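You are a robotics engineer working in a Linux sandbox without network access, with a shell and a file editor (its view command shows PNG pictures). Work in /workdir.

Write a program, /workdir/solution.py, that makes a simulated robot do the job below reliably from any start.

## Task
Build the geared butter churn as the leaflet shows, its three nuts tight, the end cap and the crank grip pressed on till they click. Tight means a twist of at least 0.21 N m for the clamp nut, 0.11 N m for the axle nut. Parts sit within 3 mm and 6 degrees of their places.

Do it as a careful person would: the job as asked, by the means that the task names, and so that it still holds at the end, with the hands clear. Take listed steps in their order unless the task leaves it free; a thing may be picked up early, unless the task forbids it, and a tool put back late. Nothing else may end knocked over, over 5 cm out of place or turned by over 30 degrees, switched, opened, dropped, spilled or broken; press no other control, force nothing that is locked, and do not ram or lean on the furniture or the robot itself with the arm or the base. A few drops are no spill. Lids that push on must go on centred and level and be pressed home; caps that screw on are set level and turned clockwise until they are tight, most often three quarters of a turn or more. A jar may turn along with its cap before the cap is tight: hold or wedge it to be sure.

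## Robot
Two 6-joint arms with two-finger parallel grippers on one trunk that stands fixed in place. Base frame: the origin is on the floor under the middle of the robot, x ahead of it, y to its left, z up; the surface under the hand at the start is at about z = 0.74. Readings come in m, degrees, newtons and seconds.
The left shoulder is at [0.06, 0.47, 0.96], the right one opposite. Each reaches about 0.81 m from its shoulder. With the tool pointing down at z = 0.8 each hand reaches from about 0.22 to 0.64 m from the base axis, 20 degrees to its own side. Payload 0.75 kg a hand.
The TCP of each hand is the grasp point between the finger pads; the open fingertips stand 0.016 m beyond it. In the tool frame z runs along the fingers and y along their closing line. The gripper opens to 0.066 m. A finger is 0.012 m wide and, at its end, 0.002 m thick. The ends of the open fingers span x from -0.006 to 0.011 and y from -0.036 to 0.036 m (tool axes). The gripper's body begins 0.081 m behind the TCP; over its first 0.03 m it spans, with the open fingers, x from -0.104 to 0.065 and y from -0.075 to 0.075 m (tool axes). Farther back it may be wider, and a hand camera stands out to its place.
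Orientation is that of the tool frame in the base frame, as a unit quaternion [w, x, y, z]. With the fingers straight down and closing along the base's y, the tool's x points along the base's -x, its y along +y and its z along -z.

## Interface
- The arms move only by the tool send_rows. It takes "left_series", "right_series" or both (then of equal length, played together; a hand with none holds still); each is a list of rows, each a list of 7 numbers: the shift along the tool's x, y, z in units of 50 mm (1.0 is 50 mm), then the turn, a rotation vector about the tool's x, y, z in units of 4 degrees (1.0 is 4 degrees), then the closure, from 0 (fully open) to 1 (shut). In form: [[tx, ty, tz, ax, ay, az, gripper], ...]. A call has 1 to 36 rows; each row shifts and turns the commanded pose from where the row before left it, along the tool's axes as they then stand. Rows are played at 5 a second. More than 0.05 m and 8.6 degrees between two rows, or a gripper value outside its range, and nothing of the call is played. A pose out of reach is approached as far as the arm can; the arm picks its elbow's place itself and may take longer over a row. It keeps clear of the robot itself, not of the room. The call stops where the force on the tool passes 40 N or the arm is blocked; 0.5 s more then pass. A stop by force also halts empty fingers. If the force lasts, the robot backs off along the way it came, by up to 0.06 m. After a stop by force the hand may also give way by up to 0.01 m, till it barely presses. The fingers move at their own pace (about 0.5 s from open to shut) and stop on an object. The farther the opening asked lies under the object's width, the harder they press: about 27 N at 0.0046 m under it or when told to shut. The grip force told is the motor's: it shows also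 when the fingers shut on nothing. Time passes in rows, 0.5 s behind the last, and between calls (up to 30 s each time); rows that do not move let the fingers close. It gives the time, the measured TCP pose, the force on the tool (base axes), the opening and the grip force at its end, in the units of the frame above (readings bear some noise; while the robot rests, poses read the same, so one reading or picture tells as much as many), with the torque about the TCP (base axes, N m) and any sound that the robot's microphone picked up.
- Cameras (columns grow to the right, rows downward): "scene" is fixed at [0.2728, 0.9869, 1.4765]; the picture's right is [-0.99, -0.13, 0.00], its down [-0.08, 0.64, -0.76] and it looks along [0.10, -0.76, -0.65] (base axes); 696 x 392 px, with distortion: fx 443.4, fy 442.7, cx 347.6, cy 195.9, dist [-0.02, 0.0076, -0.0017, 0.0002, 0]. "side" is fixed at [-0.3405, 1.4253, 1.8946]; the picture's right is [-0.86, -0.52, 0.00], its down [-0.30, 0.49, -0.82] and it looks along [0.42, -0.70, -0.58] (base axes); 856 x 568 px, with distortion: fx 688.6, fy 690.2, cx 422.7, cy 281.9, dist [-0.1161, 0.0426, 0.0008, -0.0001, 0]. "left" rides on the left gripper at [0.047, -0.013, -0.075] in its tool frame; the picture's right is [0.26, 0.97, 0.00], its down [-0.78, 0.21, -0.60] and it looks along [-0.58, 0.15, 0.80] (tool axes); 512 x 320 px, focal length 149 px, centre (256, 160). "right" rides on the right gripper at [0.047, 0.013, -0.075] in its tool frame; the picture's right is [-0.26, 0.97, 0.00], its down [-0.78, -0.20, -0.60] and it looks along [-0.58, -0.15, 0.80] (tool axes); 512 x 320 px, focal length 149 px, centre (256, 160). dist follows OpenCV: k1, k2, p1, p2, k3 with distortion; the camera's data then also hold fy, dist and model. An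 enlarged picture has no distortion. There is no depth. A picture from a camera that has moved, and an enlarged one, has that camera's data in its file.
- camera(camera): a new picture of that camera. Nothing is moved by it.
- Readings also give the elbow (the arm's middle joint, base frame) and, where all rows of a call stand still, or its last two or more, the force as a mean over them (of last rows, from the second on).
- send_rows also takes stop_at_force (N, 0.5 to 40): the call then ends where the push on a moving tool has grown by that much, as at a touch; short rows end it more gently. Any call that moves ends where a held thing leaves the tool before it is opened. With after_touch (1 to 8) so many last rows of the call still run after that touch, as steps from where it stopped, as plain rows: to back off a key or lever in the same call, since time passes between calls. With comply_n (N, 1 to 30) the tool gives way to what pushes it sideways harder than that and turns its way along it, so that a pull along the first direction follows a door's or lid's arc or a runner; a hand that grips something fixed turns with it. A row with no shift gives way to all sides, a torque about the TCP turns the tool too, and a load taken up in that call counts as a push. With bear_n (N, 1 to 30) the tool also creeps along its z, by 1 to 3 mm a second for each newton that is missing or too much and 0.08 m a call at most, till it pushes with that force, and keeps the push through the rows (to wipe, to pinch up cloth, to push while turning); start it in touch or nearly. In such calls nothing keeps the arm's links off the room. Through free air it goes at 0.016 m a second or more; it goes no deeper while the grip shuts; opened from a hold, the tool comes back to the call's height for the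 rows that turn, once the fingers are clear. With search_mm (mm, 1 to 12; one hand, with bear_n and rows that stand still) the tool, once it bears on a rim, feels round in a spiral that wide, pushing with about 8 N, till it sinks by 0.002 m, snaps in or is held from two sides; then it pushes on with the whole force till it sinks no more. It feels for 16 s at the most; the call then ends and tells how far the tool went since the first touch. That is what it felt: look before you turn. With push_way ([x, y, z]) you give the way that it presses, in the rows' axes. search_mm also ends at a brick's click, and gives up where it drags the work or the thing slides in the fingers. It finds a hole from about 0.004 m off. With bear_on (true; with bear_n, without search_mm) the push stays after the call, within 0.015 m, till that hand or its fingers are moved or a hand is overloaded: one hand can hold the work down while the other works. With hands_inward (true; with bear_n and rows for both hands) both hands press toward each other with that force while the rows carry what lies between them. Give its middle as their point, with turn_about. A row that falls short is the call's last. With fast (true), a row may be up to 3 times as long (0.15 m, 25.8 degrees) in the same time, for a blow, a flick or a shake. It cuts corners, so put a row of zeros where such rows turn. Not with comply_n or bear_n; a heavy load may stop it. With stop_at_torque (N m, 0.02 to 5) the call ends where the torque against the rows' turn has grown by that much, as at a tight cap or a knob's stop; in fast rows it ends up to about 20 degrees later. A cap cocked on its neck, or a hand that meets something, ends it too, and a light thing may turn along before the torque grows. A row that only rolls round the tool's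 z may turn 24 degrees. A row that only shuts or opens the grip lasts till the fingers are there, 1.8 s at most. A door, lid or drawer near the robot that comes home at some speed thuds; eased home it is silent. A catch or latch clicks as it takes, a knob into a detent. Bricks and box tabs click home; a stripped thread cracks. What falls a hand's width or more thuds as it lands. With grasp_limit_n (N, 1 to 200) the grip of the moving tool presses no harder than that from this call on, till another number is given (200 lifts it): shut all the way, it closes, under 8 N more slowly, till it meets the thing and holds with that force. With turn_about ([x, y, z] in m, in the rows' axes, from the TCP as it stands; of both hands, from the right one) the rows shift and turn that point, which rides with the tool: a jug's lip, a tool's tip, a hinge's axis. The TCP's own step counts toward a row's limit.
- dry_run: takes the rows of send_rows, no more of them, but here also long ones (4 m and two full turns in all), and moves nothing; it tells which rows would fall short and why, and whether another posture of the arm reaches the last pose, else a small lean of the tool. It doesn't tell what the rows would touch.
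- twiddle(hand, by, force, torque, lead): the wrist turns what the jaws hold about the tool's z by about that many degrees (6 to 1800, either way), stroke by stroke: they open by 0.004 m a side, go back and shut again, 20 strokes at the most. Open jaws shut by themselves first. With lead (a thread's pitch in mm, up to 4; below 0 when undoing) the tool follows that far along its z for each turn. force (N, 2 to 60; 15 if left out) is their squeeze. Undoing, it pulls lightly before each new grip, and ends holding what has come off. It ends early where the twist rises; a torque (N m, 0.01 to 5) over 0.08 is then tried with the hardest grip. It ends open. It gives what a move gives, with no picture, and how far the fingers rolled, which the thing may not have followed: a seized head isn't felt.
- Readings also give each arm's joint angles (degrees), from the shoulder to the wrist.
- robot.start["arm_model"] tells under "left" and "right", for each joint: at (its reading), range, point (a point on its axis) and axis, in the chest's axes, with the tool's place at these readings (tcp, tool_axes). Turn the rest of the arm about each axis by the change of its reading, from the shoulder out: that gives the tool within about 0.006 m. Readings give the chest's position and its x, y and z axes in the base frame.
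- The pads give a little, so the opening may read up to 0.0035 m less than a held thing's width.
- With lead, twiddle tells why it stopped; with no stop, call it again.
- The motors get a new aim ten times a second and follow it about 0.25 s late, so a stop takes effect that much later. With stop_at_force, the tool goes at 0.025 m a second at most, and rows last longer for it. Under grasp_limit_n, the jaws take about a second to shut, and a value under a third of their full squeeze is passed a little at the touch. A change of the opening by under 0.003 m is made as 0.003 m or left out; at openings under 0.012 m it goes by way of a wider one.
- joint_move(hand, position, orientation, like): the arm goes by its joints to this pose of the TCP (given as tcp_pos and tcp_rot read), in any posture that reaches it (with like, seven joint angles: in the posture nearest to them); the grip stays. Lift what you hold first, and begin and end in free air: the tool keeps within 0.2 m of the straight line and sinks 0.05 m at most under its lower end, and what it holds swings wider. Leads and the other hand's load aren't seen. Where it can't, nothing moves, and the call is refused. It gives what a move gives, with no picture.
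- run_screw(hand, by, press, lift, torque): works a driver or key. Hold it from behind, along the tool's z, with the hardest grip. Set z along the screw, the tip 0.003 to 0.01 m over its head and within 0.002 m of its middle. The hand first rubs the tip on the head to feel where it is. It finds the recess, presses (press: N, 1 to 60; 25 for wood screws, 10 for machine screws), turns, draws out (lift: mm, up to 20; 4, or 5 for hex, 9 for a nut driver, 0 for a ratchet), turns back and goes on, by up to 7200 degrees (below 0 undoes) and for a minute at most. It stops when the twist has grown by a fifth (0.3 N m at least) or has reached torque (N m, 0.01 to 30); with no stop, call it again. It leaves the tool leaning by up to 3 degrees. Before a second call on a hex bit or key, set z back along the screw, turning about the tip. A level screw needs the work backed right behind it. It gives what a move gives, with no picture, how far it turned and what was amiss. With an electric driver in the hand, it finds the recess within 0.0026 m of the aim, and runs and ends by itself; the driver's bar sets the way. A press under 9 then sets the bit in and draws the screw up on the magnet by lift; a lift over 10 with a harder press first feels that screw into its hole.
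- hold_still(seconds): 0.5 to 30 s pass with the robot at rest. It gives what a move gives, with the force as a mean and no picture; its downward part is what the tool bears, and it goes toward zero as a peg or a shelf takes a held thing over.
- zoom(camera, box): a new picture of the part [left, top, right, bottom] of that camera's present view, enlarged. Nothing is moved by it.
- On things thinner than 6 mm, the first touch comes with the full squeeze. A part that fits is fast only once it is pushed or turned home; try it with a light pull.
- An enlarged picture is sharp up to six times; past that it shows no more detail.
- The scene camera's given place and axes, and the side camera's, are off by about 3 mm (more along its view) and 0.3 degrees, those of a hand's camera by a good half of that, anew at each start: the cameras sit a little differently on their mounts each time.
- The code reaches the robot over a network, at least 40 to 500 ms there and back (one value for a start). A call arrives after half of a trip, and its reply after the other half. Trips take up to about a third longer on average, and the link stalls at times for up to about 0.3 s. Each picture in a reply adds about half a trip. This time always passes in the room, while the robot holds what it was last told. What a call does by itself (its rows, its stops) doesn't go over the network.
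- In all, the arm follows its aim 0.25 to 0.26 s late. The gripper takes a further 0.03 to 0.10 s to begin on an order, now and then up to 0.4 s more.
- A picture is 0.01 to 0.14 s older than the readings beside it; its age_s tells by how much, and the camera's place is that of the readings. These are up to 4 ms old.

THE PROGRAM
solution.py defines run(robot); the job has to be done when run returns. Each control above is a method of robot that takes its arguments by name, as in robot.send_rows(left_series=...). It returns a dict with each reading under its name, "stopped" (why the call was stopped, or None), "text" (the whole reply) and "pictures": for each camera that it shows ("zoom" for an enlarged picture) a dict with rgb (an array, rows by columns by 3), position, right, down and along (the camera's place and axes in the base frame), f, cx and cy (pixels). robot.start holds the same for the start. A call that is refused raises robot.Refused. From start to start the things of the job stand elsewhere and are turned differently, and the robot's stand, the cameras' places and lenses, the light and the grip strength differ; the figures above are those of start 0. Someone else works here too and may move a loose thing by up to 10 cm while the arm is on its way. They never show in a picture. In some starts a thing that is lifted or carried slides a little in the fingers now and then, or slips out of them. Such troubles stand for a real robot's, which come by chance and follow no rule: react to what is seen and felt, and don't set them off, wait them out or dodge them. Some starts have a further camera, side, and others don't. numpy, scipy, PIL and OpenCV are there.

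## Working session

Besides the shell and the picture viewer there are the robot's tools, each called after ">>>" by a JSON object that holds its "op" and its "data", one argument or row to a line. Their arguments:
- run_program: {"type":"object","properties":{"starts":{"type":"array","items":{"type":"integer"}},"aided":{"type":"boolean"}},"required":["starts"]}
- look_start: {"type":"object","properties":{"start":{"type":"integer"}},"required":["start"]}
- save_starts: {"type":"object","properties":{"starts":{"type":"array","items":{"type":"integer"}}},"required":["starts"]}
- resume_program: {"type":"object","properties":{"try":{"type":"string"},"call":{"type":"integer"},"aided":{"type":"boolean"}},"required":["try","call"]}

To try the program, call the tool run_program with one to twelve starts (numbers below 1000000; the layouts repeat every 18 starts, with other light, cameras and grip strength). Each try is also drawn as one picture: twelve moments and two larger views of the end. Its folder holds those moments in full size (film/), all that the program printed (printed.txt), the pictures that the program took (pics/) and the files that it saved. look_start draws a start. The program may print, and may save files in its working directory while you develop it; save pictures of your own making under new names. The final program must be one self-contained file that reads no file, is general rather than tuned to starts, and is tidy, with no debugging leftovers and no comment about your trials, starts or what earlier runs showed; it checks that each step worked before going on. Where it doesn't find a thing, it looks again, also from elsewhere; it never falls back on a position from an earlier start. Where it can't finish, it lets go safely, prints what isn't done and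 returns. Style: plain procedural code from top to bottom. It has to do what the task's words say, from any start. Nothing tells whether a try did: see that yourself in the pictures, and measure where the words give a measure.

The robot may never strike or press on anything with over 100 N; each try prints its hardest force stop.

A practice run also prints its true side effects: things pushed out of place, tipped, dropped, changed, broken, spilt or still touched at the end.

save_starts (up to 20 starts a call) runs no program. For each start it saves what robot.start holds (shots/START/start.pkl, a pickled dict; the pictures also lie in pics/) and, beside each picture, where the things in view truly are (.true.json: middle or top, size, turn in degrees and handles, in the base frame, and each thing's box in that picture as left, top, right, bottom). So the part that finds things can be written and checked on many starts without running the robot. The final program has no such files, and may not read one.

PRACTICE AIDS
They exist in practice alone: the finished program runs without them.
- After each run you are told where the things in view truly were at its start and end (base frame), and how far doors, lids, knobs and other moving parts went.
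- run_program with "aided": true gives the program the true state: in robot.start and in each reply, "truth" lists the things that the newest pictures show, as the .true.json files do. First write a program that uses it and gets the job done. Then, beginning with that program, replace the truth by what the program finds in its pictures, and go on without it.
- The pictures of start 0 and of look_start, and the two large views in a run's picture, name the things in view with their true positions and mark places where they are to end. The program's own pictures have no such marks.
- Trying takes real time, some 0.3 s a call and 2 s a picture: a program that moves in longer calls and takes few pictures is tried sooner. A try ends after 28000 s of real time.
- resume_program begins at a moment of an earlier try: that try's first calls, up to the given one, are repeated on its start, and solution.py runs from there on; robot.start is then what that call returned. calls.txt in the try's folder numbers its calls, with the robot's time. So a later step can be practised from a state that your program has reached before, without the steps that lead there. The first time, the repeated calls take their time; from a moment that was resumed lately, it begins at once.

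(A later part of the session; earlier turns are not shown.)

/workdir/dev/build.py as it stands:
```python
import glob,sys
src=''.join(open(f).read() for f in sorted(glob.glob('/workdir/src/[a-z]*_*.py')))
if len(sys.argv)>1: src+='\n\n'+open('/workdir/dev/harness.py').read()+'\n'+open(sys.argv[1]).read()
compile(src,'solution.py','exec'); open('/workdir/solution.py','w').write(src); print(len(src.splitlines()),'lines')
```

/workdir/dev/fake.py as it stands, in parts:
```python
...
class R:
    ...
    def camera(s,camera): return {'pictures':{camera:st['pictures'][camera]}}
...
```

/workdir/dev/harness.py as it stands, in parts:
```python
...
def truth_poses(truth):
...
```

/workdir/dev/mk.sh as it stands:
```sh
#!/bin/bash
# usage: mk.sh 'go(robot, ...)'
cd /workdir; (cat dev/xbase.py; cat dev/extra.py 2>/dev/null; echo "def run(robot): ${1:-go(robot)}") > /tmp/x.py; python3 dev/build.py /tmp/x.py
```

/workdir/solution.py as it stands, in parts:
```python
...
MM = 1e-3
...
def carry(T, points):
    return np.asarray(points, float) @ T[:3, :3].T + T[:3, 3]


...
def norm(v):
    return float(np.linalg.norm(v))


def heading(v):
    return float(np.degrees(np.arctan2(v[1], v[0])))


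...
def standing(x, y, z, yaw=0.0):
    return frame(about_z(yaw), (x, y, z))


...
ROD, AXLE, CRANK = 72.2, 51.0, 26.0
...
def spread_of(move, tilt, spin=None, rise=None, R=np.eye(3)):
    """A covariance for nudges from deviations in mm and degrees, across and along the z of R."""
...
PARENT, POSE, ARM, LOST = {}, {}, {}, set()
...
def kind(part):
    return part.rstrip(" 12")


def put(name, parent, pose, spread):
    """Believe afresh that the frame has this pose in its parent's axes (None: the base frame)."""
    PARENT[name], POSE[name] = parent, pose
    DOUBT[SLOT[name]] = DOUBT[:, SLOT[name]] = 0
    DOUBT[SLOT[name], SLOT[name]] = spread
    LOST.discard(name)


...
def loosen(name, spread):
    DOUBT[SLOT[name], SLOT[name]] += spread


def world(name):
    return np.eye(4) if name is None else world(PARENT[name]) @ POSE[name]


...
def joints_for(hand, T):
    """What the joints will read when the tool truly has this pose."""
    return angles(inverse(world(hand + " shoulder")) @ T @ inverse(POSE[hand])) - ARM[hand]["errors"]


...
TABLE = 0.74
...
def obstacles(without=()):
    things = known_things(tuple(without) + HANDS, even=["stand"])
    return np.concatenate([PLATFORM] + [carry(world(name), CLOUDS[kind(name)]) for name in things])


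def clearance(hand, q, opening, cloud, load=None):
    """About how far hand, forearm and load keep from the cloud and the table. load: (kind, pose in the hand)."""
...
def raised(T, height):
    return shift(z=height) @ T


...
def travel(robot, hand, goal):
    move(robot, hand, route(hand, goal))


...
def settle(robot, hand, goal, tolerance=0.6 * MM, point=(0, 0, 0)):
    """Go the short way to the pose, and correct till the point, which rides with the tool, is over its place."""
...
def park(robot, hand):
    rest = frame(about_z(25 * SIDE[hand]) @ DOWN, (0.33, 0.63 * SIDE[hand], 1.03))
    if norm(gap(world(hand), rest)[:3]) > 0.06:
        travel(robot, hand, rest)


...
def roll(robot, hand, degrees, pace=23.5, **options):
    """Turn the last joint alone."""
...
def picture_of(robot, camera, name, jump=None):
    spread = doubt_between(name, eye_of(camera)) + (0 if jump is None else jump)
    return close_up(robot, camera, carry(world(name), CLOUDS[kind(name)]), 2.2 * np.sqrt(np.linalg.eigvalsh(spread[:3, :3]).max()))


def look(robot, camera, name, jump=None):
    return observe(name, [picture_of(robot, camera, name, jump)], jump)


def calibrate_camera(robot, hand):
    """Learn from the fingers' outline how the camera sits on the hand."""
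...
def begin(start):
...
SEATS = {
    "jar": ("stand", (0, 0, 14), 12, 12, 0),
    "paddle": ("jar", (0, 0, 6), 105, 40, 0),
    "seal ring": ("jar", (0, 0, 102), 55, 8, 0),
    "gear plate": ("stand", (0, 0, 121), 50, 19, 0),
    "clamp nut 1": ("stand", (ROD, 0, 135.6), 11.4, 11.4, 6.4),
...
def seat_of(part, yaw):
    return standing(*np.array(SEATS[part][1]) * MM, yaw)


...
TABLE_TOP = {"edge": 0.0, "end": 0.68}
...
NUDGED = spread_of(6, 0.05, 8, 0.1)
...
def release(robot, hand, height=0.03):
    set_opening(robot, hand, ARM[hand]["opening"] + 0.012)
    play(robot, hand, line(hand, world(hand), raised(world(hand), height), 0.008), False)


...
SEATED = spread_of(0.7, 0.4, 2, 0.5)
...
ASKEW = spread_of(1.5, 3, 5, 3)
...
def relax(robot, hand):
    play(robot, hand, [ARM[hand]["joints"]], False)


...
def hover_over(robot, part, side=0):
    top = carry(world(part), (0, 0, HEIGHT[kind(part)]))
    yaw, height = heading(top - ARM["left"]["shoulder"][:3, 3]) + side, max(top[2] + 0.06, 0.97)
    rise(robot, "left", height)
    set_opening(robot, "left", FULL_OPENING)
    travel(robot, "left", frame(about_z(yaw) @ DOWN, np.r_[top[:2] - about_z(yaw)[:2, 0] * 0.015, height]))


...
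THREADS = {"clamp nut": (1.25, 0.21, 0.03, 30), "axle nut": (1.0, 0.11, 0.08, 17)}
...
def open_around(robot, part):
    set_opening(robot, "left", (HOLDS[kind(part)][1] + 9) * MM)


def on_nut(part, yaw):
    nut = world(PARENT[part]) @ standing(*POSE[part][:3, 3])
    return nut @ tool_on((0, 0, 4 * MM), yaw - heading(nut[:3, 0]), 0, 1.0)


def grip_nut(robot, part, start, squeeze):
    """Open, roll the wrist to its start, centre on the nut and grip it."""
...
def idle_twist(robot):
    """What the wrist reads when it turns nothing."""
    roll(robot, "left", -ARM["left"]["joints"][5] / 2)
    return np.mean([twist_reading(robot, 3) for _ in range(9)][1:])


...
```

```bash
cd /workdir; sed -n 1360,1396p solution.py; sed -n 1615,1692p solution.py; sed -n 1800,1970p solution.py
```

```text
# ---------------------------------------------------------------- planning the assembly

# For each part: what it goes on and its place there, then the heights above that place (mm) at which it
# first passes something, at which it begins to fit closely, and at which it rests before it is screwed or pressed.
SEATS = {
    "jar": ("stand", (0, 0, 14), 12, 12, 0),
    "paddle": ("jar", (0, 0, 6), 105, 40, 0),
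    "seal ring": ("jar", (0, 0, 102), 55, 8, 0),
    "gear plate": ("stand", (0, 0, 121), 50, 19, 0),
    "clamp nut 1": ("stand", (ROD, 0, 135.6), 11.4, 11.4, 6.4),
    "clamp nut 2": ("stand", (-ROD, 0, 135.6), 11.4, 11.4, 6.4),
    "bush": ("gear plate", (0, 0, 6.6), 43, 43, 0),
    "small gear": ("paddle", (0, 0, 124), 27, 27, 0),
    "end cap": ("paddle", (0, 0, 144), 7, 7, 1.5),
    "large gear": ("gear plate", (0, AXLE, 23), 40, 40, 0),
    "axle nut": ("gear plate", (0, AXLE, 52.7), 10.3, 10.3, 5.6),
    "crank grip": ("large gear", (0, CRANK, 8), 38, 18, 1.5),
}
SEAT_TURNS = {"gear plate": (0, 180), "small gear": (0, 90, 180, 270)}


def seat_of(part, yaw):
    return standing(*np.array(SEATS[part][1]) * MM, yaw)


def later_trouble(part, pose):
    """How hard this pose of a part makes it to fit the ones that follow."""
    if part == "gear plate":
        return max(stretch("left", carry(pose, (0, AXLE * MM, 0))) - 0.48, 0) / 0.02
    if part == "large gear":
        pin = carry(pose, (0, CRANK * MM, 0))
        near = norm((pin - world("paddle")[:3, 3])[:2])
        return max(stretch("left", pin) - 0.5, 0) / 0.02 + max(0.07 - near, 0) / 0.01
    return 0



ON_TABLE = spread_of(3, 0.05, 3, 0.1)
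NUDGED = spread_of(6, 0.05, 8, 0.1)
GRIPPED = np.diag(np.r_[np.array([0.7, 1.0, 0.7]) * MM, np.radians([1.5, 1.5, 3])] ** 2)
SLID = np.diag(np.r_[np.array([3, 1, 4]) * MM, np.radians([4, 7, 4])] ** 2)


def hand_over(name, parent, spread):
    """The thing stays where it is, but rides with another parent from now on."""
    H = np.kron(np.eye(2), world(parent)[:3, :3].T) @ sway_between(name, parent)
    pose, rows = inverse(world(parent)) @ world(name), H @ DOUBT
    put(name, parent, pose, 0)
    DOUBT[SLOT[name]] = rows
    DOUBT[:, SLOT[name]] = rows.T
    DOUBT[SLOT[name], SLOT[name]] = rows @ H.T + spread


def expect(robot, hand, part, jump, complaint):
    """Look at the part where it should be. If it isn't there, it counts as lost."""
    if not look(robot, hand, part, jump):
        forget(part)
        raise Setback(f"the {part} {complaint}")


def gripping(hand, part):
    return ARM[hand]["opening"] > min(0.5 * HOLDS[kind(part)][1], 6) * MM


def see_held(robot, hand, part):
    """See how the part lies in the fingers. Says whether it is seen there."""
    if not gripping(hand, part):
        raise Setback(f"the {part} isn't in the fingers")
    return look(robot, hand, part, SLID) or look(robot, hand, part, 4 * SLID)


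def expect_held(robot, hand, part):
    if not see_held(robot, hand, part):
        raise Setback(f"the {part} isn't in the fingers as it should be")


def lift(robot, hand, height):
    move(robot, hand, line(hand, world(hand), raised(world(hand), height), 0.01))


def take(robot, hand, part, hold):
    """Pick the part up with the tool at this pose in its axes."""
    make_way(robot, hand)
    set_opening(robot, hand, FULL_OPENING if RADIUS[kind(part)] < 0.04 else 0.045, grasp_limit_n=200)
    travel(robot, hand, raised(world(part) @ hold, HOVER))
    planned = world(part)
    expect(robot, hand, part, NUDGED, "isn't where it was")
    if part in TELLTALES:
        tell_apart(part, picture_of(robot, hand, part))
    change = gap(planned, world(part))
    if norm(change[:3]) > 0.02 or np.degrees(norm(change[3:])) > 20:
        raise Setback(f"the {part} lies otherwise than it seemed")
    settle(robot, hand, raised(world(part) @ hold, 0.024), 2.5 * MM)
    expect(robot, hand, part, NUDGED, "isn't where it was")
    set_opening(robot, hand, open_for(part))
    settle(robot, hand, raised(world(part) @ hold, 0.008), 1.0 * MM)
    settle(robot, hand, world(part) @ hold, 0.8 * MM)
    if norm(gap(world(hand), world(part) @ hold)[:3]) > 0.008:
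        raise Setback(f"the fingers don't get to the {part}")
    set_opening(robot, hand, 0)
    hand_over(part, hand, GRIPPED)
    lift(robot, hand, 0.02)
    expect_held(robot, hand, part)


def tool_for(part, pose):
    return pose @ inverse(POSE[part])


def release(robot, hand, height=0.03):
    set_opening(robot, hand, ARM[hand]["opening"] + 0.012)
    play(robot, hand, line(hand, world(hand), raised(world(hand), height), 0.008), False)


            break
    plan = plan or plan_mount(part)
    if not plan:
        raise Setback(f"the {part} can't be taken in a way that lets it be fitted")
    take(robot, "left", part, plan[1])
    return plan[2]


def over_seat(part, seat, height):
    """The tool's pose that holds the part so many mm over its seat."""
    return tool_for(part, world(SEATS[part][0]) @ seat @ shift(z=height * MM))


def off_seat(part):
    """Where the part is from its seat, in mm."""
    return (inverse(world(SEATS[part][0])) @ world(part))[:3, 3] / MM - SEATS[part][1]


def height_over(part):
    return off_seat(part)[2]


def seat_under(part):
    return seat_of(part, heading((inverse(world(SEATS[part][0])) @ world(part))[:3, 0]))


def see_crank(robot):
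    """The large gear spins freely, so see how it stands now. Says whether its pin is seen."""
    loosen("large gear", SPUN)
    return look(robot, "left", "large gear") and tell_apart("large gear", picture_of(robot, "left", "large gear"), 0.6)


def find_crank(robot):
    for side in (0, 100, -100, 160):
        hover_over(robot, "large gear", side)
        look(robot, "left", "gear plate")
        if see_crank(robot):
            return
    raise Setback("the large gear's pin isn't seen")


def look_over(robot, part):
    """See the held part and what it is to go on. Says whether any of that is seen."""
    expect_held(robot, "left", part)
    if part == "axle nut":
        loosen("large gear", SPUN)
    seen = [look(robot, "left", name, ROCKED if kind(part) == "clamp nut" else None) for name in LANDMARKS.get(kind(part), ())]
    return any(seen + [see_crank(robot) if part == "crank grip" else look(robot, "left", SEATS[part][0])])


def meshing(yaw):
    """The large gear's yaw on the plate, near the given one, that puts its teeth into the small gear's gaps."""
    small = heading((inverse(world("gear plate")) @ world("small gear"))[:3, 0])
    return yaw + wrap(-90 + 180 / 28 - (small - 90) * 12 / 28 - yaw, 360 / 28)


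def bear(robot, poses, point, force):
    """Take the left tool through the poses while it pushes straight down at the point, which rides with it."""
    tool, axes, points = chain(ARM["left"]["joints"] + ARM["left"]["errors"])
    lead = np.cross(axes, carry(tool, point) - points) @ (-force * UP) / STIFFNESS
    return play(robot, "left", [within_reach("left", T) + lead for T in poses], False)["stopped"]


def relax(robot, hand):
    play(robot, hand, [ARM[hand]["joints"]], False)


def wriggle(robot, part, seat, force):
    """Push the held part down and twist it to and fro. Gives how far it sank."""
    height, twist = height_over(part), WRIGGLES.get(part, 14)
    poses = [over_seat(part, seat @ frame(about_z(twist * k)), height - 0.5) for k in (0, 0.5, 1, 0.5, 0, -0.5, -1, -0.5, 0)]
    bear(robot, poses, POSE[part][:3, 3], force)
    return height - height_over(part)


def lower(robot, part, seat, top):
    """Let the held part down from this height as far as it goes."""
    _, _, _, entry, rest = SEATS[part]
    for aim in np.r_[np.arange(top - 2, rest - 1, -5), rest - 2.5]:
        if aim < height_over(part) and play(robot, "left", glide("left", over_seat(part, seat, aim), POSE[part][:3, 3]), False)["stopped"]:
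            return
        if height_over(part) > max(aim + 4, rest + 1) and wriggle(robot, part, seat, 6) < 1.2:
            if height_over(part) > entry - 3 or height_over(part) < rest + 1.5 or wriggle(robot, part, seat, 11) < 1.2:
                return


def insert(robot, part, yaw):
    """Bring the held part over its seat and lower it there. Where it catches, lift it, look and try a little aside."""
    _, _, clear, entry, rest = SEATS[part]
    seat = seat_of(part, yaw)
    above = over_seat(part, seat, clear + 20)
    travel(robot, "left", shift(*unit(above[:3, 0] * (-1, -1, 0)) * (0.02 if RADIUS[kind(part)] < 0.04 else 0)) @ above)
    if not look_over(robot, part):
        forget("stand")
        raise Setback(f"the place for the {part} isn't seen")
    settle(robot, "left", over_seat(part, seat, clear + 12), 1.5 * MM, POSE[part][:3, 3])
    height = entry
    for count, (x, y, twist) in enumerate(TRIES):
        look_over(robot, part)
        seat = seat_of(part, {"small gear": yaw + 9 * twist, "large gear": meshing(yaw) + 1.4 * twist}.get(part, yaw))
        seat = shift(x * MM, y * MM) @ seat if height > entry - 6 else seat
        settle(robot, "left", over_seat(part, seat, height + 4), 0.6 * MM, POSE[part][:3, 3])
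        lower(robot, part, seat, height)
        height = height_over(part)
        if height < rest + 2 or count > 1 and height < min(rest + 4.5, entry - 8):
            return
        if part in ("small gear", "large gear"):
            loosen("paddle", SPUN)
        play(robot, "left", glide("left", raised(world("left"), 0.005)), False)
    raise Setback(f"the {part} doesn't go on")


def leave_on_seat(part):
    put(part, SEATS[part][0], raised(seat_under(part), SEATS[part][4] * MM), SEATED)


def let_go(robot, part):
    """Leave the held part on its seat, and see how it sits."""
    relax(robot, "left")
    leave_on_seat(part)
    release(robot, "left")
    inspect(robot, part)


def hover_over(robot, part, side=0):
    top = carry(world(part), (0, 0, HEIGHT[kind(part)]))
    yaw, height = heading(top - ARM["left"]["shoulder"][:3, 3]) + side, max(top[2] + 0.06, 0.97)
    rise(robot, "left", height)
    set_opening(robot, "left", FULL_OPENING)
    travel(robot, "left", frame(about_z(yaw) @ DOWN, np.r_[top[:2] - about_z(yaw)[:2, 0] * 0.015, height]))


def inspect(robot, part):
    if not look(robot, "left", part, ASKEW):
        inspect_churn(robot, part)


def inspect_churn(robot, part):
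    """See where the churn stands and the part on it, from several sides if need be. If it isn't there, it counts as lost."""
    for side in (0, 80, -80, 0):
        hover_over(robot, part, side)
        loosen("stand", NUDGED)
        if not any([look(robot, "left", name) for name in ("stand", "gear plate") if name != part and "stand" in lineage(name)]):
            forget("stand")
            search(robot)
        elif look(robot, "left", part, ASKEW) or look(robot, "left", part, 9 * ASKEW):
            return
    forget(part)


def on_seat(part):
    """Whether the part is on its seat, or for a nut at least on its thread."""
    off, (most_rise, most_tilt) = off_seat(part), (4.2, 10) if "nut" in part else (2.4, 4.5)
    return PARENT[part] == SEATS[part][0] and norm(off[:2]) < 2.4 and -2.8 < off[2] < SEATS[part][4] + most_rise \
        and angle_between(POSE[part][:3, 2], UP) < most_tilt


def confirm(part):
    if not on_seat(part):
        raise Setback(f"the {part} doesn't sit as it should")


def mount(robot, part):
    if not on_seat(part):
        insert(robot, part, fetch(robot, part))
        let_go(robot, part)
        confirm(part)


# ---------------------------------------------------------------- pressing on
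```

```bash
cd /workdir
sed -n 655,698p solution.py; sed -n 1246,1272p solution.py
cat > dev/extra.py <<'EOF'
def true_nut(robot, part):
    picture_of(robot, 'left', part)
    L = [t for t in DEV['truth'] or [] if t['name'] == kind(part)]
    if not L: return None
    return min(L, key=lambda t: norm(world(part)[:2, 3] - np.array(t['centre'])[:2]))
def probe(robot):
    robot = Rec(robot); DEV['verbose'] = 0
    start = dict(robot.hold_still(seconds=0.5)); start['pictures'] = {}; seen = {}
    for cam in ('left', 'right', 'side', 'scene'):
        try: r = robot.camera(camera=cam)
        except robot.Refused: continue
        start['pictures'][cam] = r['pictures'][cam]
        for t in r.get('truth') or []: seen[(t['name'], tuple(t['centre']))] = t
    for t in seen.values(): print(t['name'], t['centre'], 'yaw', t['yaw'], 'tilt', t['tilt'])
    begin(start); P = truth_poses(list(seen.values()))
    put('stand', None, standing(*P['stand'][:2, 3], TABLE, heading(P['stand'][:3, 0])), spread_of(1, 0.1, 1, 0.5))
    for part in SEATS:
        parent = SEATS[part][0]
        yaw = heading(P[part][:3, 0]) - heading(world(parent)[:3, 0]) if part in P else 0
        if part == 'gear plate':
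            yaw = min((0, 180), key=lambda y: norm(carry(world(parent) @ seat_of(part, y), (0, AXLE * MM, 0))[:2] - P['axle nut'][:2, 3]))
        if part == 'large gear':
            yaw = heading((P['crank grip'] - P['large gear'])[:3, 3]) - 90 - heading(world(parent)[:3, 0])
        put(part, parent, seat_of(part, yaw), SEATED)
    TABLE_TOP['edge'] = 0.3
    calibrate_camera(robot, 'left')
    hover_over(robot, 'gear plate')
    loosen('stand', NUDGED)
    for _ in range(2):
        for name in ('stand', 'gear plate', 'large gear'): look(robot, 'left', name, NUDGED if name == 'stand' else None)
    for part in ('clamp nut 1', 'clamp nut 2', 'axle nut'):
        needed = THREADS[kind(part)][1]
        hover_over(robot, part); look(robot, 'left', 'gear plate'); look(robot, 'left', part, ASKEW)
        idle = idle_twist(robot)
        cloud = obstacles((part,)); cloud = cloud[cloud[:, 2] > world(part)[2, 3] + 0.002]
        base = heading(world(part)[:3, 3] - ARM['left']['shoulder'][:3, 3])
        room = lambda s: min(clearance('left', joints_for('left', on_nut(part, base - s - d)), 0.036, cloud) for d in (0, 25))
        s = max(range(-110, 80, 10), key=room)
        open_around(robot, part); travel(robot, 'left', raised(on_nut(part, base - s), 0.05)); look(robot, 'left', 'gear plate'); look(robot, 'left', part, ASKEW)
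        settle(robot, 'left', raised(on_nut(part, base - s), 0.03), 1.0 * MM)
        t0 = true_nut(robot, part)
        try: grip_nut(robot, part, s, 45)
        except Setback as e: print(part, e); continue
        t1 = true_nut(robot, part)
        print('\nPROBE', part, 'room %.1f' % (room(s) * 1e3), 'idle %.3f' % idle, 'yaw before/after grip', t0 and t0['yaw'], t1 and t1['yaw'], 'w', ARM['left']['opening'])
        out = []
        for k in range(26):
            tw = float(np.array(roll(robot, 'left', 1.5 if 'clamp' in part else 1.0)['left_torque']) @ -world('left')[:3, 2]) - idle
            t = true_nut(robot, part); out.append('%.2f@%s' % (tw, t and t['yaw']))
            if tw > 1.9 * needed + 0.04: break
        print('  twist@true yaw:', ' '.join(out))
        relax(robot, 'left'); release(robot, 'left', 0.05)
    park(robot, 'left')
EOF
dev/mk.sh 'probe(robot)'
```

```text
def known_things(without=(), even=()):
    """The things whose places are known, less those named and all that rides on them. even: though they are lost."""
    gone = (LOST - set(even)) | set(without)
    return [name for name in POSE if kind(name) in SHAPES and not set(lineage(name)) & gone]


def obstacles(without=()):
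    things = known_things(tuple(without) + HANDS, even=["stand"])
    return np.concatenate([PLATFORM] + [carry(world(name), CLOUDS[kind(name)]) for name in things])


def clearance(hand, q, opening, cloud, load=None):
    """About how far hand, forearm and load keep from the cloud and the table. load: (kind, pose in the hand)."""
    shoulder = world(hand + " shoulder")
    tool, _, joints = chain(q + ARM[hand]["errors"])
    tool, (elbow, wrist) = shoulder @ tool, carry(shoulder, joints[2:4])
    gaps = [0.06, carry(tool, HAND_CORNERS)[:, 2].min() - TABLE]
    p = carry(inverse(tool), cloud)
    p = p[np.einsum("ij,ij->i", p, p) < 0.27 ** 2]
    if len(p):
        x, y, back = p[:, 0] / MM, (np.abs(p[:, 1]) - opening / 2) / MM, 16 - p[:, 2] / MM
        gaps.append(MM * np.max([-back, back - 97, -26 - x, x - 28, 0.94 * (-1.4 - 0.36 * back - x), 0.96 * (x - 8.7 - 0.29 * back),
                                 -y, y - 28, 0.92 * (y - 2 - 0.44 * back)], axis=0).min())
        gaps += [np.maximum(low - p, p - high).max(1).min() for low, high in HAND_BOXES]
    high = cloud[cloud[:, 2] > min(elbow[2], wrist[2]) - 0.1] - elbow
    if len(high):
        share = np.clip(high @ (wrist - elbow) / FOREARM ** 2, 0, 1)
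        gaps.append(np.linalg.norm(high - share[:, None] * (wrist - elbow), axis=1).min() - 0.04)
    if load:
        name, pose = load[0], tool @ load[1]
        p = carry(inverse(pose), cloud)
        gaps.append(np.max([np.hypot(p[:, 0], p[:, 1]) - RADIUS[name], -p[:, 2], p[:, 2] - HEIGHT[name]], axis=0).min())
        gaps.append(carry(pose, CLOUDS[name])[:, 2].min() - TABLE)
    return min(gaps)


# ---------------------------------------------------------------- moving
# A joint rests off its command by a steady bias and, against its way, by its friction band. Both are added
# to what is sent, and the bias is corrected after each free move. Rows are steps from a command that can't be
# read, so a miss too large for a bias means that the command is elsewhere than was thought.

BAND = np.array([0.25, 0.55, 0.33, 0.08, 0.06, 0.2])
MOST_BIAS = np.array([0.7, 1.8, 1.8, 1.2, 1.2, 0.7])
END_STOPS = np.array([[-173, -102, 12, -173, -103, -173], [173, 69.8, 175, 173, 124, 173]])
def survey(robot):
    """Find all the parts. The table is trusted no nearer to the robot than they have been laid out."""
    search(robot, 2)
    TABLE_TOP["edge"] = min(carry(world(part), CLOUDS[kind(part)])[:, 0].min() for part in PARTS) - 0.015


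# ---------------------------------------------------------------- choosing holds

# For each kind: how high the fingertips go on it and how wide it is there (mm), and the turns of the hand that suit it.
ANY_TURN = range(0, 360, 15)
HOLDS = {
    "jar": (88, 3.3, ANY_TURN),
    "paddle": (112, 8, ANY_TURN),
    "seal ring": (5, 9.6, ANY_TURN),
    "gear plate": (15, 22, ANY_TURN),
    "clamp nut": (4.5, 27.4, ANY_TURN),
    "bush": (7.5, 23.8, ANY_TURN),
    "small gear": (10, 18, ANY_TURN),
    "end cap": (3.5, 15.7, ANY_TURN),
    "large gear": (14, 22, (45, 60, 75, 90, 105, 120, 135, 225, 240, 255, 270, 285, 300, 315)),
    "axle nut": (4.5, 24.6, ANY_TURN),
    "crank grip": (30, 23, ANY_TURN),
}
WALLS = {"jar": 48.35, "seal ring": 47.2}
TILTS = (0, 10, 20, 30, 38, 44, 49, 52, -10, -20, -30)
HOVER = 0.045

2427 lines
```

>>> {"op": "resume_program", "data": {
  "try": "046_start104",
  "call": 1335,
  "aided": true
}}

```text
start 104: the program ran to its end; ended at 1902 s after 244 calls; force stops 0; side effects: none; picture: runs/047_start104/film.png
truly, at the start (base frame, m): churn stand middle [0.595, 0.05, 0.814], turned 76.0 degrees; churn jar middle [0.572, 0.491, 0.795], turned 177.0 degrees; churn paddle middle [0.404, 0.558, 0.816], turned 47.0 degrees; seal ring middle [0.423, 0.342, 0.746], turned -130.0 degrees; gear plate middle [0.577, -0.157, 0.771], turned -92.0 degrees; shaft bush middle [0.66, 0.376, 0.748], turned -129.0 degrees; small gear middle [0.385, 0.112, 0.749], turned -106.0 degrees; large gear middle [0.449, -0.357, 0.754], turned 87.0 degrees; clamp nut middle [0.43, -0.007, 0.748], turned -25.0 degrees; clamp nut middle [0.417, -0.082, 0.748], turned 136.0 degrees; axle nut middle [0.443, -0.152, 0.748], turned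 87.0 degrees; end cap middle [0.355, 0.198, 0.747], turned -125.0 degrees; crank grip middle [0.353, -0.182, 0.751], turned -174.0 degrees
truly, at the end (base frame, m): churn stand middle [0.55, 0.386, 0.814], turned 98.0 degrees; churn jar middle [0.551, 0.386, 0.809], turned 154.0 degrees; churn paddle middle [0.551, 0.386, 0.835], turned 34.0 degrees; seal ring middle [0.551, 0.386, 0.862], turned 146.0 degrees; gear plate middle [0.544, 0.385, 0.892], turned 98.0 degrees; shaft bush middle [0.551, 0.385, 0.876], turned 26.0 degrees; small gear middle [0.551, 0.386, 0.893], turned -57.0 degrees; large gear middle [0.5, 0.379, 0.898], turned 120.0 degrees; clamp nut middle [0.56, 0.315, 0.882], turned -111.0 degrees; clamp nut middle [0.54, 0.457, 0.882], turned 97.0 degrees; axle nut middle [0.501, 0.379, 0.921], turned 151.0 degrees; end cap middle [0.551, 0.386, 0.911], turned -90.0 degrees; crank grip middle [0.477, 0.365, 0.916], turned -55.0 degrees
churn stand [0.55, 0.386, 0.814] yaw 98.0 tilt 0
churn jar [0.551, 0.386, 0.809] yaw 154.0 tilt 0
churn paddle [0.551, 0.386, 0.836] yaw 34.0 tilt 0
seal ring [0.551, 0.386, 0.862] yaw 146.0 tilt 0
gear plate [0.544, 0.385, 0.892] yaw 98.0 tilt 0
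shaft bush [0.551, 0.386, 0.876] yaw 26.0 tilt 0
small gear [0.551, 0.386, 0.893] yaw -57.0 tilt 0
large gear [0.5, 0.379, 0.898] yaw 120.0 tilt 0
clamp nut [0.56, 0.315, 0.882] yaw -109.0 tilt 0
clamp nut [0.54, 0.457, 0.882] yaw 126.0 tilt 0
axle nut [0.501, 0.378, 0.921] yaw 158.0 tilt 0
end cap [0.551, 0.386, 0.911] yaw -90.0 tilt 0
crank grip [0.477, 0.365, 0.916] yaw -55.0 tilt 0

PROBE clamp nut 1 room 14.0 idle 0.083 yaw before/after grip 126.0 126.0 w 0.026
  twist@true yaw: 0.24@125.0 0.34@124.0 0.33@122.0 0.36@121.0 0.33@119.0 0.35@118.0 0.35@116.0 0.35@115.0 0.30@113.0 0.37@113.0 0.36@112.0 0.36@110.0 0.34@109.0 0.34@108.0 0.35@106.0 0.40@104.0 0.40@103.0 0.42@102.0 0.41@100.0 0.42@99.0 0.39@98.0 0.39@98.0 0.43@98.0 0.35@98.0 0.36@97.0 0.36@97.0

PROBE clamp nut 2 room 14.0 idle 0.094 yaw before/after grip -109.0 -109.0 w 0.0265
  twist@true yaw: 0.02@-109.0 -0.00@-109.0 0.01@-109.0 0.13@-109.0 0.21@-109.0 0.21@-109.0 0.31@-109.0 0.34@-109.0 0.43@-109.0 0.38@-109.0 0.36@-110.0 0.37@-110.0 0.40@-110.0 0.38@-110.0 0.35@-110.0 0.33@-110.0 0.27@-110.0 0.31@-110.0 -0.00@-110.0 0.12@-110.0 0.13@-110.0 0.11@-110.0 0.14@-110.0 0.11@-110.0 0.17@-110.0 0.19@-111.0

PROBE axle nut room 4.7 idle 0.079 yaw before/after grip 158.0 158.0 w 0.024
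  twist@true yaw: -0.01@158.0 0.17@157.0 0.17@156.0 0.22@155.0 0.19@154.0 0.23@153.0 0.17@152.0 0.25@151.0
```

>>> {"op": "resume_program", "data": {
  "try": "046_start97",
  "call": 1303,
  "aided": true
}}

```text
start 97: the program ran to its end; ended at 2018 s after 214 calls; force stops 0; side effects: none; picture: runs/048_start97/film.png
truly, at the start (base frame, m): churn stand middle [0.543, 0.051, 0.814], turned 68.0 degrees; churn jar middle [0.727, 0.158, 0.795], turned 155.0 degrees; churn paddle middle [0.335, 0.523, 0.816], turned 112.0 degrees; seal ring middle [0.494, 0.269, 0.746], turned -161.0 degrees; gear plate middle [0.528, -0.174, 0.771], turned 73.0 degrees; shaft bush middle [0.332, 0.26, 0.748], turned -179.0 degrees; small gear middle [0.417, 0.041, 0.749], turned 170.0 degrees; large gear middle [0.324, 0.004, 0.754], turned 179.0 degrees; clamp nut middle [0.392, 0.4, 0.748], turned -117.0 degrees; clamp nut middle [0.371, 0.132, 0.748], turned -67.0 degrees; axle nut middle [0.357, -0.117, 0.748], turned -131.0 degrees; end cap middle [0.364, 0.344, 0.747], turned 139.0 degrees; crank grip middle [0.472, -0.317, 0.751], turned -174.0 degrees
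truly, at the end (base frame, m): churn stand middle [0.551, 0.27, 0.814], turned 88.0 degrees; churn jar middle [0.552, 0.27, 0.809], turned 24.0 degrees; churn paddle middle [0.552, 0.27, 0.836], turned 71.0 degrees; seal ring middle [0.552, 0.271, 0.862], turned 126.0 degrees; gear plate middle [0.545, 0.27, 0.892], turned 88.0 degrees; small gear middle [0.552, 0.27, 0.893], turned 156.0 degrees; large gear middle [0.501, 0.272, 0.898], turned 118.0 degrees; clamp nut middle [0.554, 0.342, 0.882], turned -155.0 degrees; clamp nut middle [0.549, 0.198, 0.882], turned 98.0 degrees; axle nut middle [0.501, 0.272, 0.921], turned -80.0 degrees; end cap middle [0.552, 0.27, 0.911], turned 128.0 degrees; crank grip middle [0.477, 0.259, 0.916], turned -100.0 degrees
churn stand [0.551, 0.27, 0.814] yaw 88.0 tilt 0
churn jar [0.551, 0.27, 0.809] yaw 24.0 tilt 0
churn paddle [0.552, 0.27, 0.836] yaw 71.0 tilt 0
seal ring [0.552, 0.271, 0.862] yaw 126.0 tilt 0
gear plate [0.545, 0.27, 0.892] yaw 88.0 tilt 0
shaft bush [0.552, 0.27, 0.876] yaw -164.0 tilt 0
small gear [0.552, 0.27, 0.893] yaw 156.0 tilt 0
large gear [0.502, 0.272, 0.898] yaw 118.0 tilt 0
clamp nut [0.554, 0.342, 0.882] yaw -142.0 tilt 0
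clamp nut [0.549, 0.198, 0.882] yaw 98.0 tilt 0
axle nut [0.501, 0.272, 0.921] yaw -70.0 tilt 0
end cap [0.552, 0.27, 0.911] yaw 128.0 tilt 0
crank grip [0.478, 0.259, 0.916] yaw -100.0 tilt 0

PROBE clamp nut 1 room 11.9 idle 0.094 yaw before/after grip -142.0 -142.0 w 0.0262
  twist@true yaw: 0.22@-143.0 0.37@-144.0 0.35@-145.0 0.32@-147.0 0.39@-148.0 0.34@-150.0 0.37@-151.0 0.36@-152.0 0.29@-152.0 0.33@-153.0 0.28@-153.0 0.29@-154.0 0.25@-154.0 -0.05@-154.0 0.09@-154.0 0.01@-154.0 0.10@-154.0 0.07@-154.0 0.11@-154.0 0.14@-154.0 0.15@-154.0 0.19@-154.0 0.26@-154.0 0.28@-155.0 0.31@-155.0 0.36@-155.0
clamp nut 2 the clamp nut 2 isn't seen on its thread

PROBE axle nut room 6.2 idle 0.091 yaw before/after grip -70.0 -70.0 w 0.0236
  twist@true yaw: 0.10@-70.0 0.13@-70.0 0.07@-70.0 0.08@-70.0 0.01@-70.0 0.06@-70.0 0.03@-70.0 0.04@-70.0 0.11@-70.0 0.14@-71.0 0.17@-71.0 0.22@-72.0 0.20@-73.0 0.19@-74.0 0.22@-75.0 0.18@-76.0 0.23@-77.0 0.21@-78.0 0.21@-79.0 0.16@-80.0 0.28@-81.0
```

>>> {"op": "resume_program", "data": {
  "try": "046_start101",
  "call": 1144,
  "aided": true
}}

```text
start 101: the program ran to its end; ended at 1552 s after 158 calls; force stops 0; side effects: none; picture: runs/049_start101/film.png
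truly, at the start (base frame, m): churn stand middle [0.576, 0.087, 0.814], turned -96.0 degrees; churn jar middle [0.358, 0.401, 0.795], turned -71.0 degrees; churn paddle middle [0.622, 0.362, 0.816], turned -86.0 degrees; seal ring middle [0.325, 0.235, 0.746], turned -75.0 degrees; gear plate middle [0.531, -0.152, 0.771], turned -75.0 degrees; shaft bush middle [0.41, -0.072, 0.748], turned 26.0 degrees; small gear middle [0.456, 0.062, 0.749], turned 108.0 degrees; large gear middle [0.283, -0.045, 0.754], turned 168.0 degrees; clamp nut middle [0.267, 0.037, 0.748], turned 37.0 degrees; clamp nut middle [0.394, 0.038, 0.748], turned 116.0 degrees; axle nut middle [0.598, -0.354, 0.748], turned 156.0 degrees; end cap middle [0.334, 0.101, 0.747], turned -112.0 degrees; crank grip middle [0.363, -0.199, 0.751], turned -109.0 degrees
truly, at the end (base frame, m): churn stand middle [0.497, 0.291, 0.814], turned -64.0 degrees; churn jar middle [0.497, 0.291, 0.809], turned -70.0 degrees; churn paddle middle [0.498, 0.291, 0.836], turned -105.0 degrees; seal ring middle [0.498, 0.291, 0.862], turned 44.0 degrees; gear plate middle [0.491, 0.289, 0.892], turned 116.0 degrees; shaft bush middle [0.498, 0.291, 0.876], turned 102.0 degrees; small gear middle [0.498, 0.291, 0.893], turned 157.0 degrees; large gear middle [0.452, 0.27, 0.898], turned 130.0 degrees; clamp nut middle [0.465, 0.356, 0.882], turned 75.0 degrees; clamp nut middle [0.529, 0.227, 0.882], turned 32.0 degrees; axle nut middle [0.452, 0.269, 0.921], turned -122.0 degrees; end cap middle [0.498, 0.291, 0.911], turned -78.0 degrees; crank grip middle [0.432, 0.252, 0.916], turned 1.0 degrees
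churn stand [0.497, 0.291, 0.814] yaw -64.0 tilt 0
churn jar [0.498, 0.29, 0.809] yaw -70.0 tilt 0
churn paddle [0.498, 0.29, 0.836] yaw -105.0 tilt 0
seal ring [0.498, 0.291, 0.862] yaw 43.0 tilt 0
gear plate [0.492, 0.289, 0.892] yaw 116.0 tilt 0
shaft bush [0.498, 0.291, 0.876] yaw 102.0 tilt 0
small gear [0.498, 0.29, 0.893] yaw 156.0 tilt 0
large gear [0.452, 0.27, 0.898] yaw 130.0 tilt 0
clamp nut [0.466, 0.356, 0.882] yaw 89.0 tilt 0
clamp nut [0.529, 0.226, 0.882] yaw 32.0 tilt 0
axle nut [0.452, 0.269, 0.921] yaw -118.0 tilt 0
end cap [0.498, 0.29, 0.911] yaw -78.0 tilt 0
crank grip [0.432, 0.252, 0.916] yaw 0.0 tilt 0
clamp nut 1 the clamp nut 1 isn't seen on its thread

PROBE clamp nut 2 room 13.6 idle 0.050 yaw before/after grip 89.0 90.0 w 0.0259
  twist@true yaw: 0.30@89.0 0.35@88.0 0.31@86.0 0.37@85.0 0.39@84.0 0.37@83.0 0.34@81.0 0.33@80.0 0.36@79.0 0.36@78.0 0.36@76.0 0.44@75.0

PROBE axle nut room 6.5 idle 0.067 yaw before/after grip -118.0 -118.0 w 0.0238
  twist@true yaw: 0.18@-118.0 0.20@-120.0 0.17@-120.0 0.22@-121.0 0.27@-122.0
```

```bash
cd /workdir; cp bak/final_ctx9c.py solution.py; cmp solution.py runs/046_start94/solution.py && echo "identical to the program of the 12 unaided tries"; python3 -m py_compile solution.py && echo compiles; grep -cE "open\(|pickle|truth|DEV" solution.py
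```

```text
identical to the program of the 12 unaided tries
compiles
0
```

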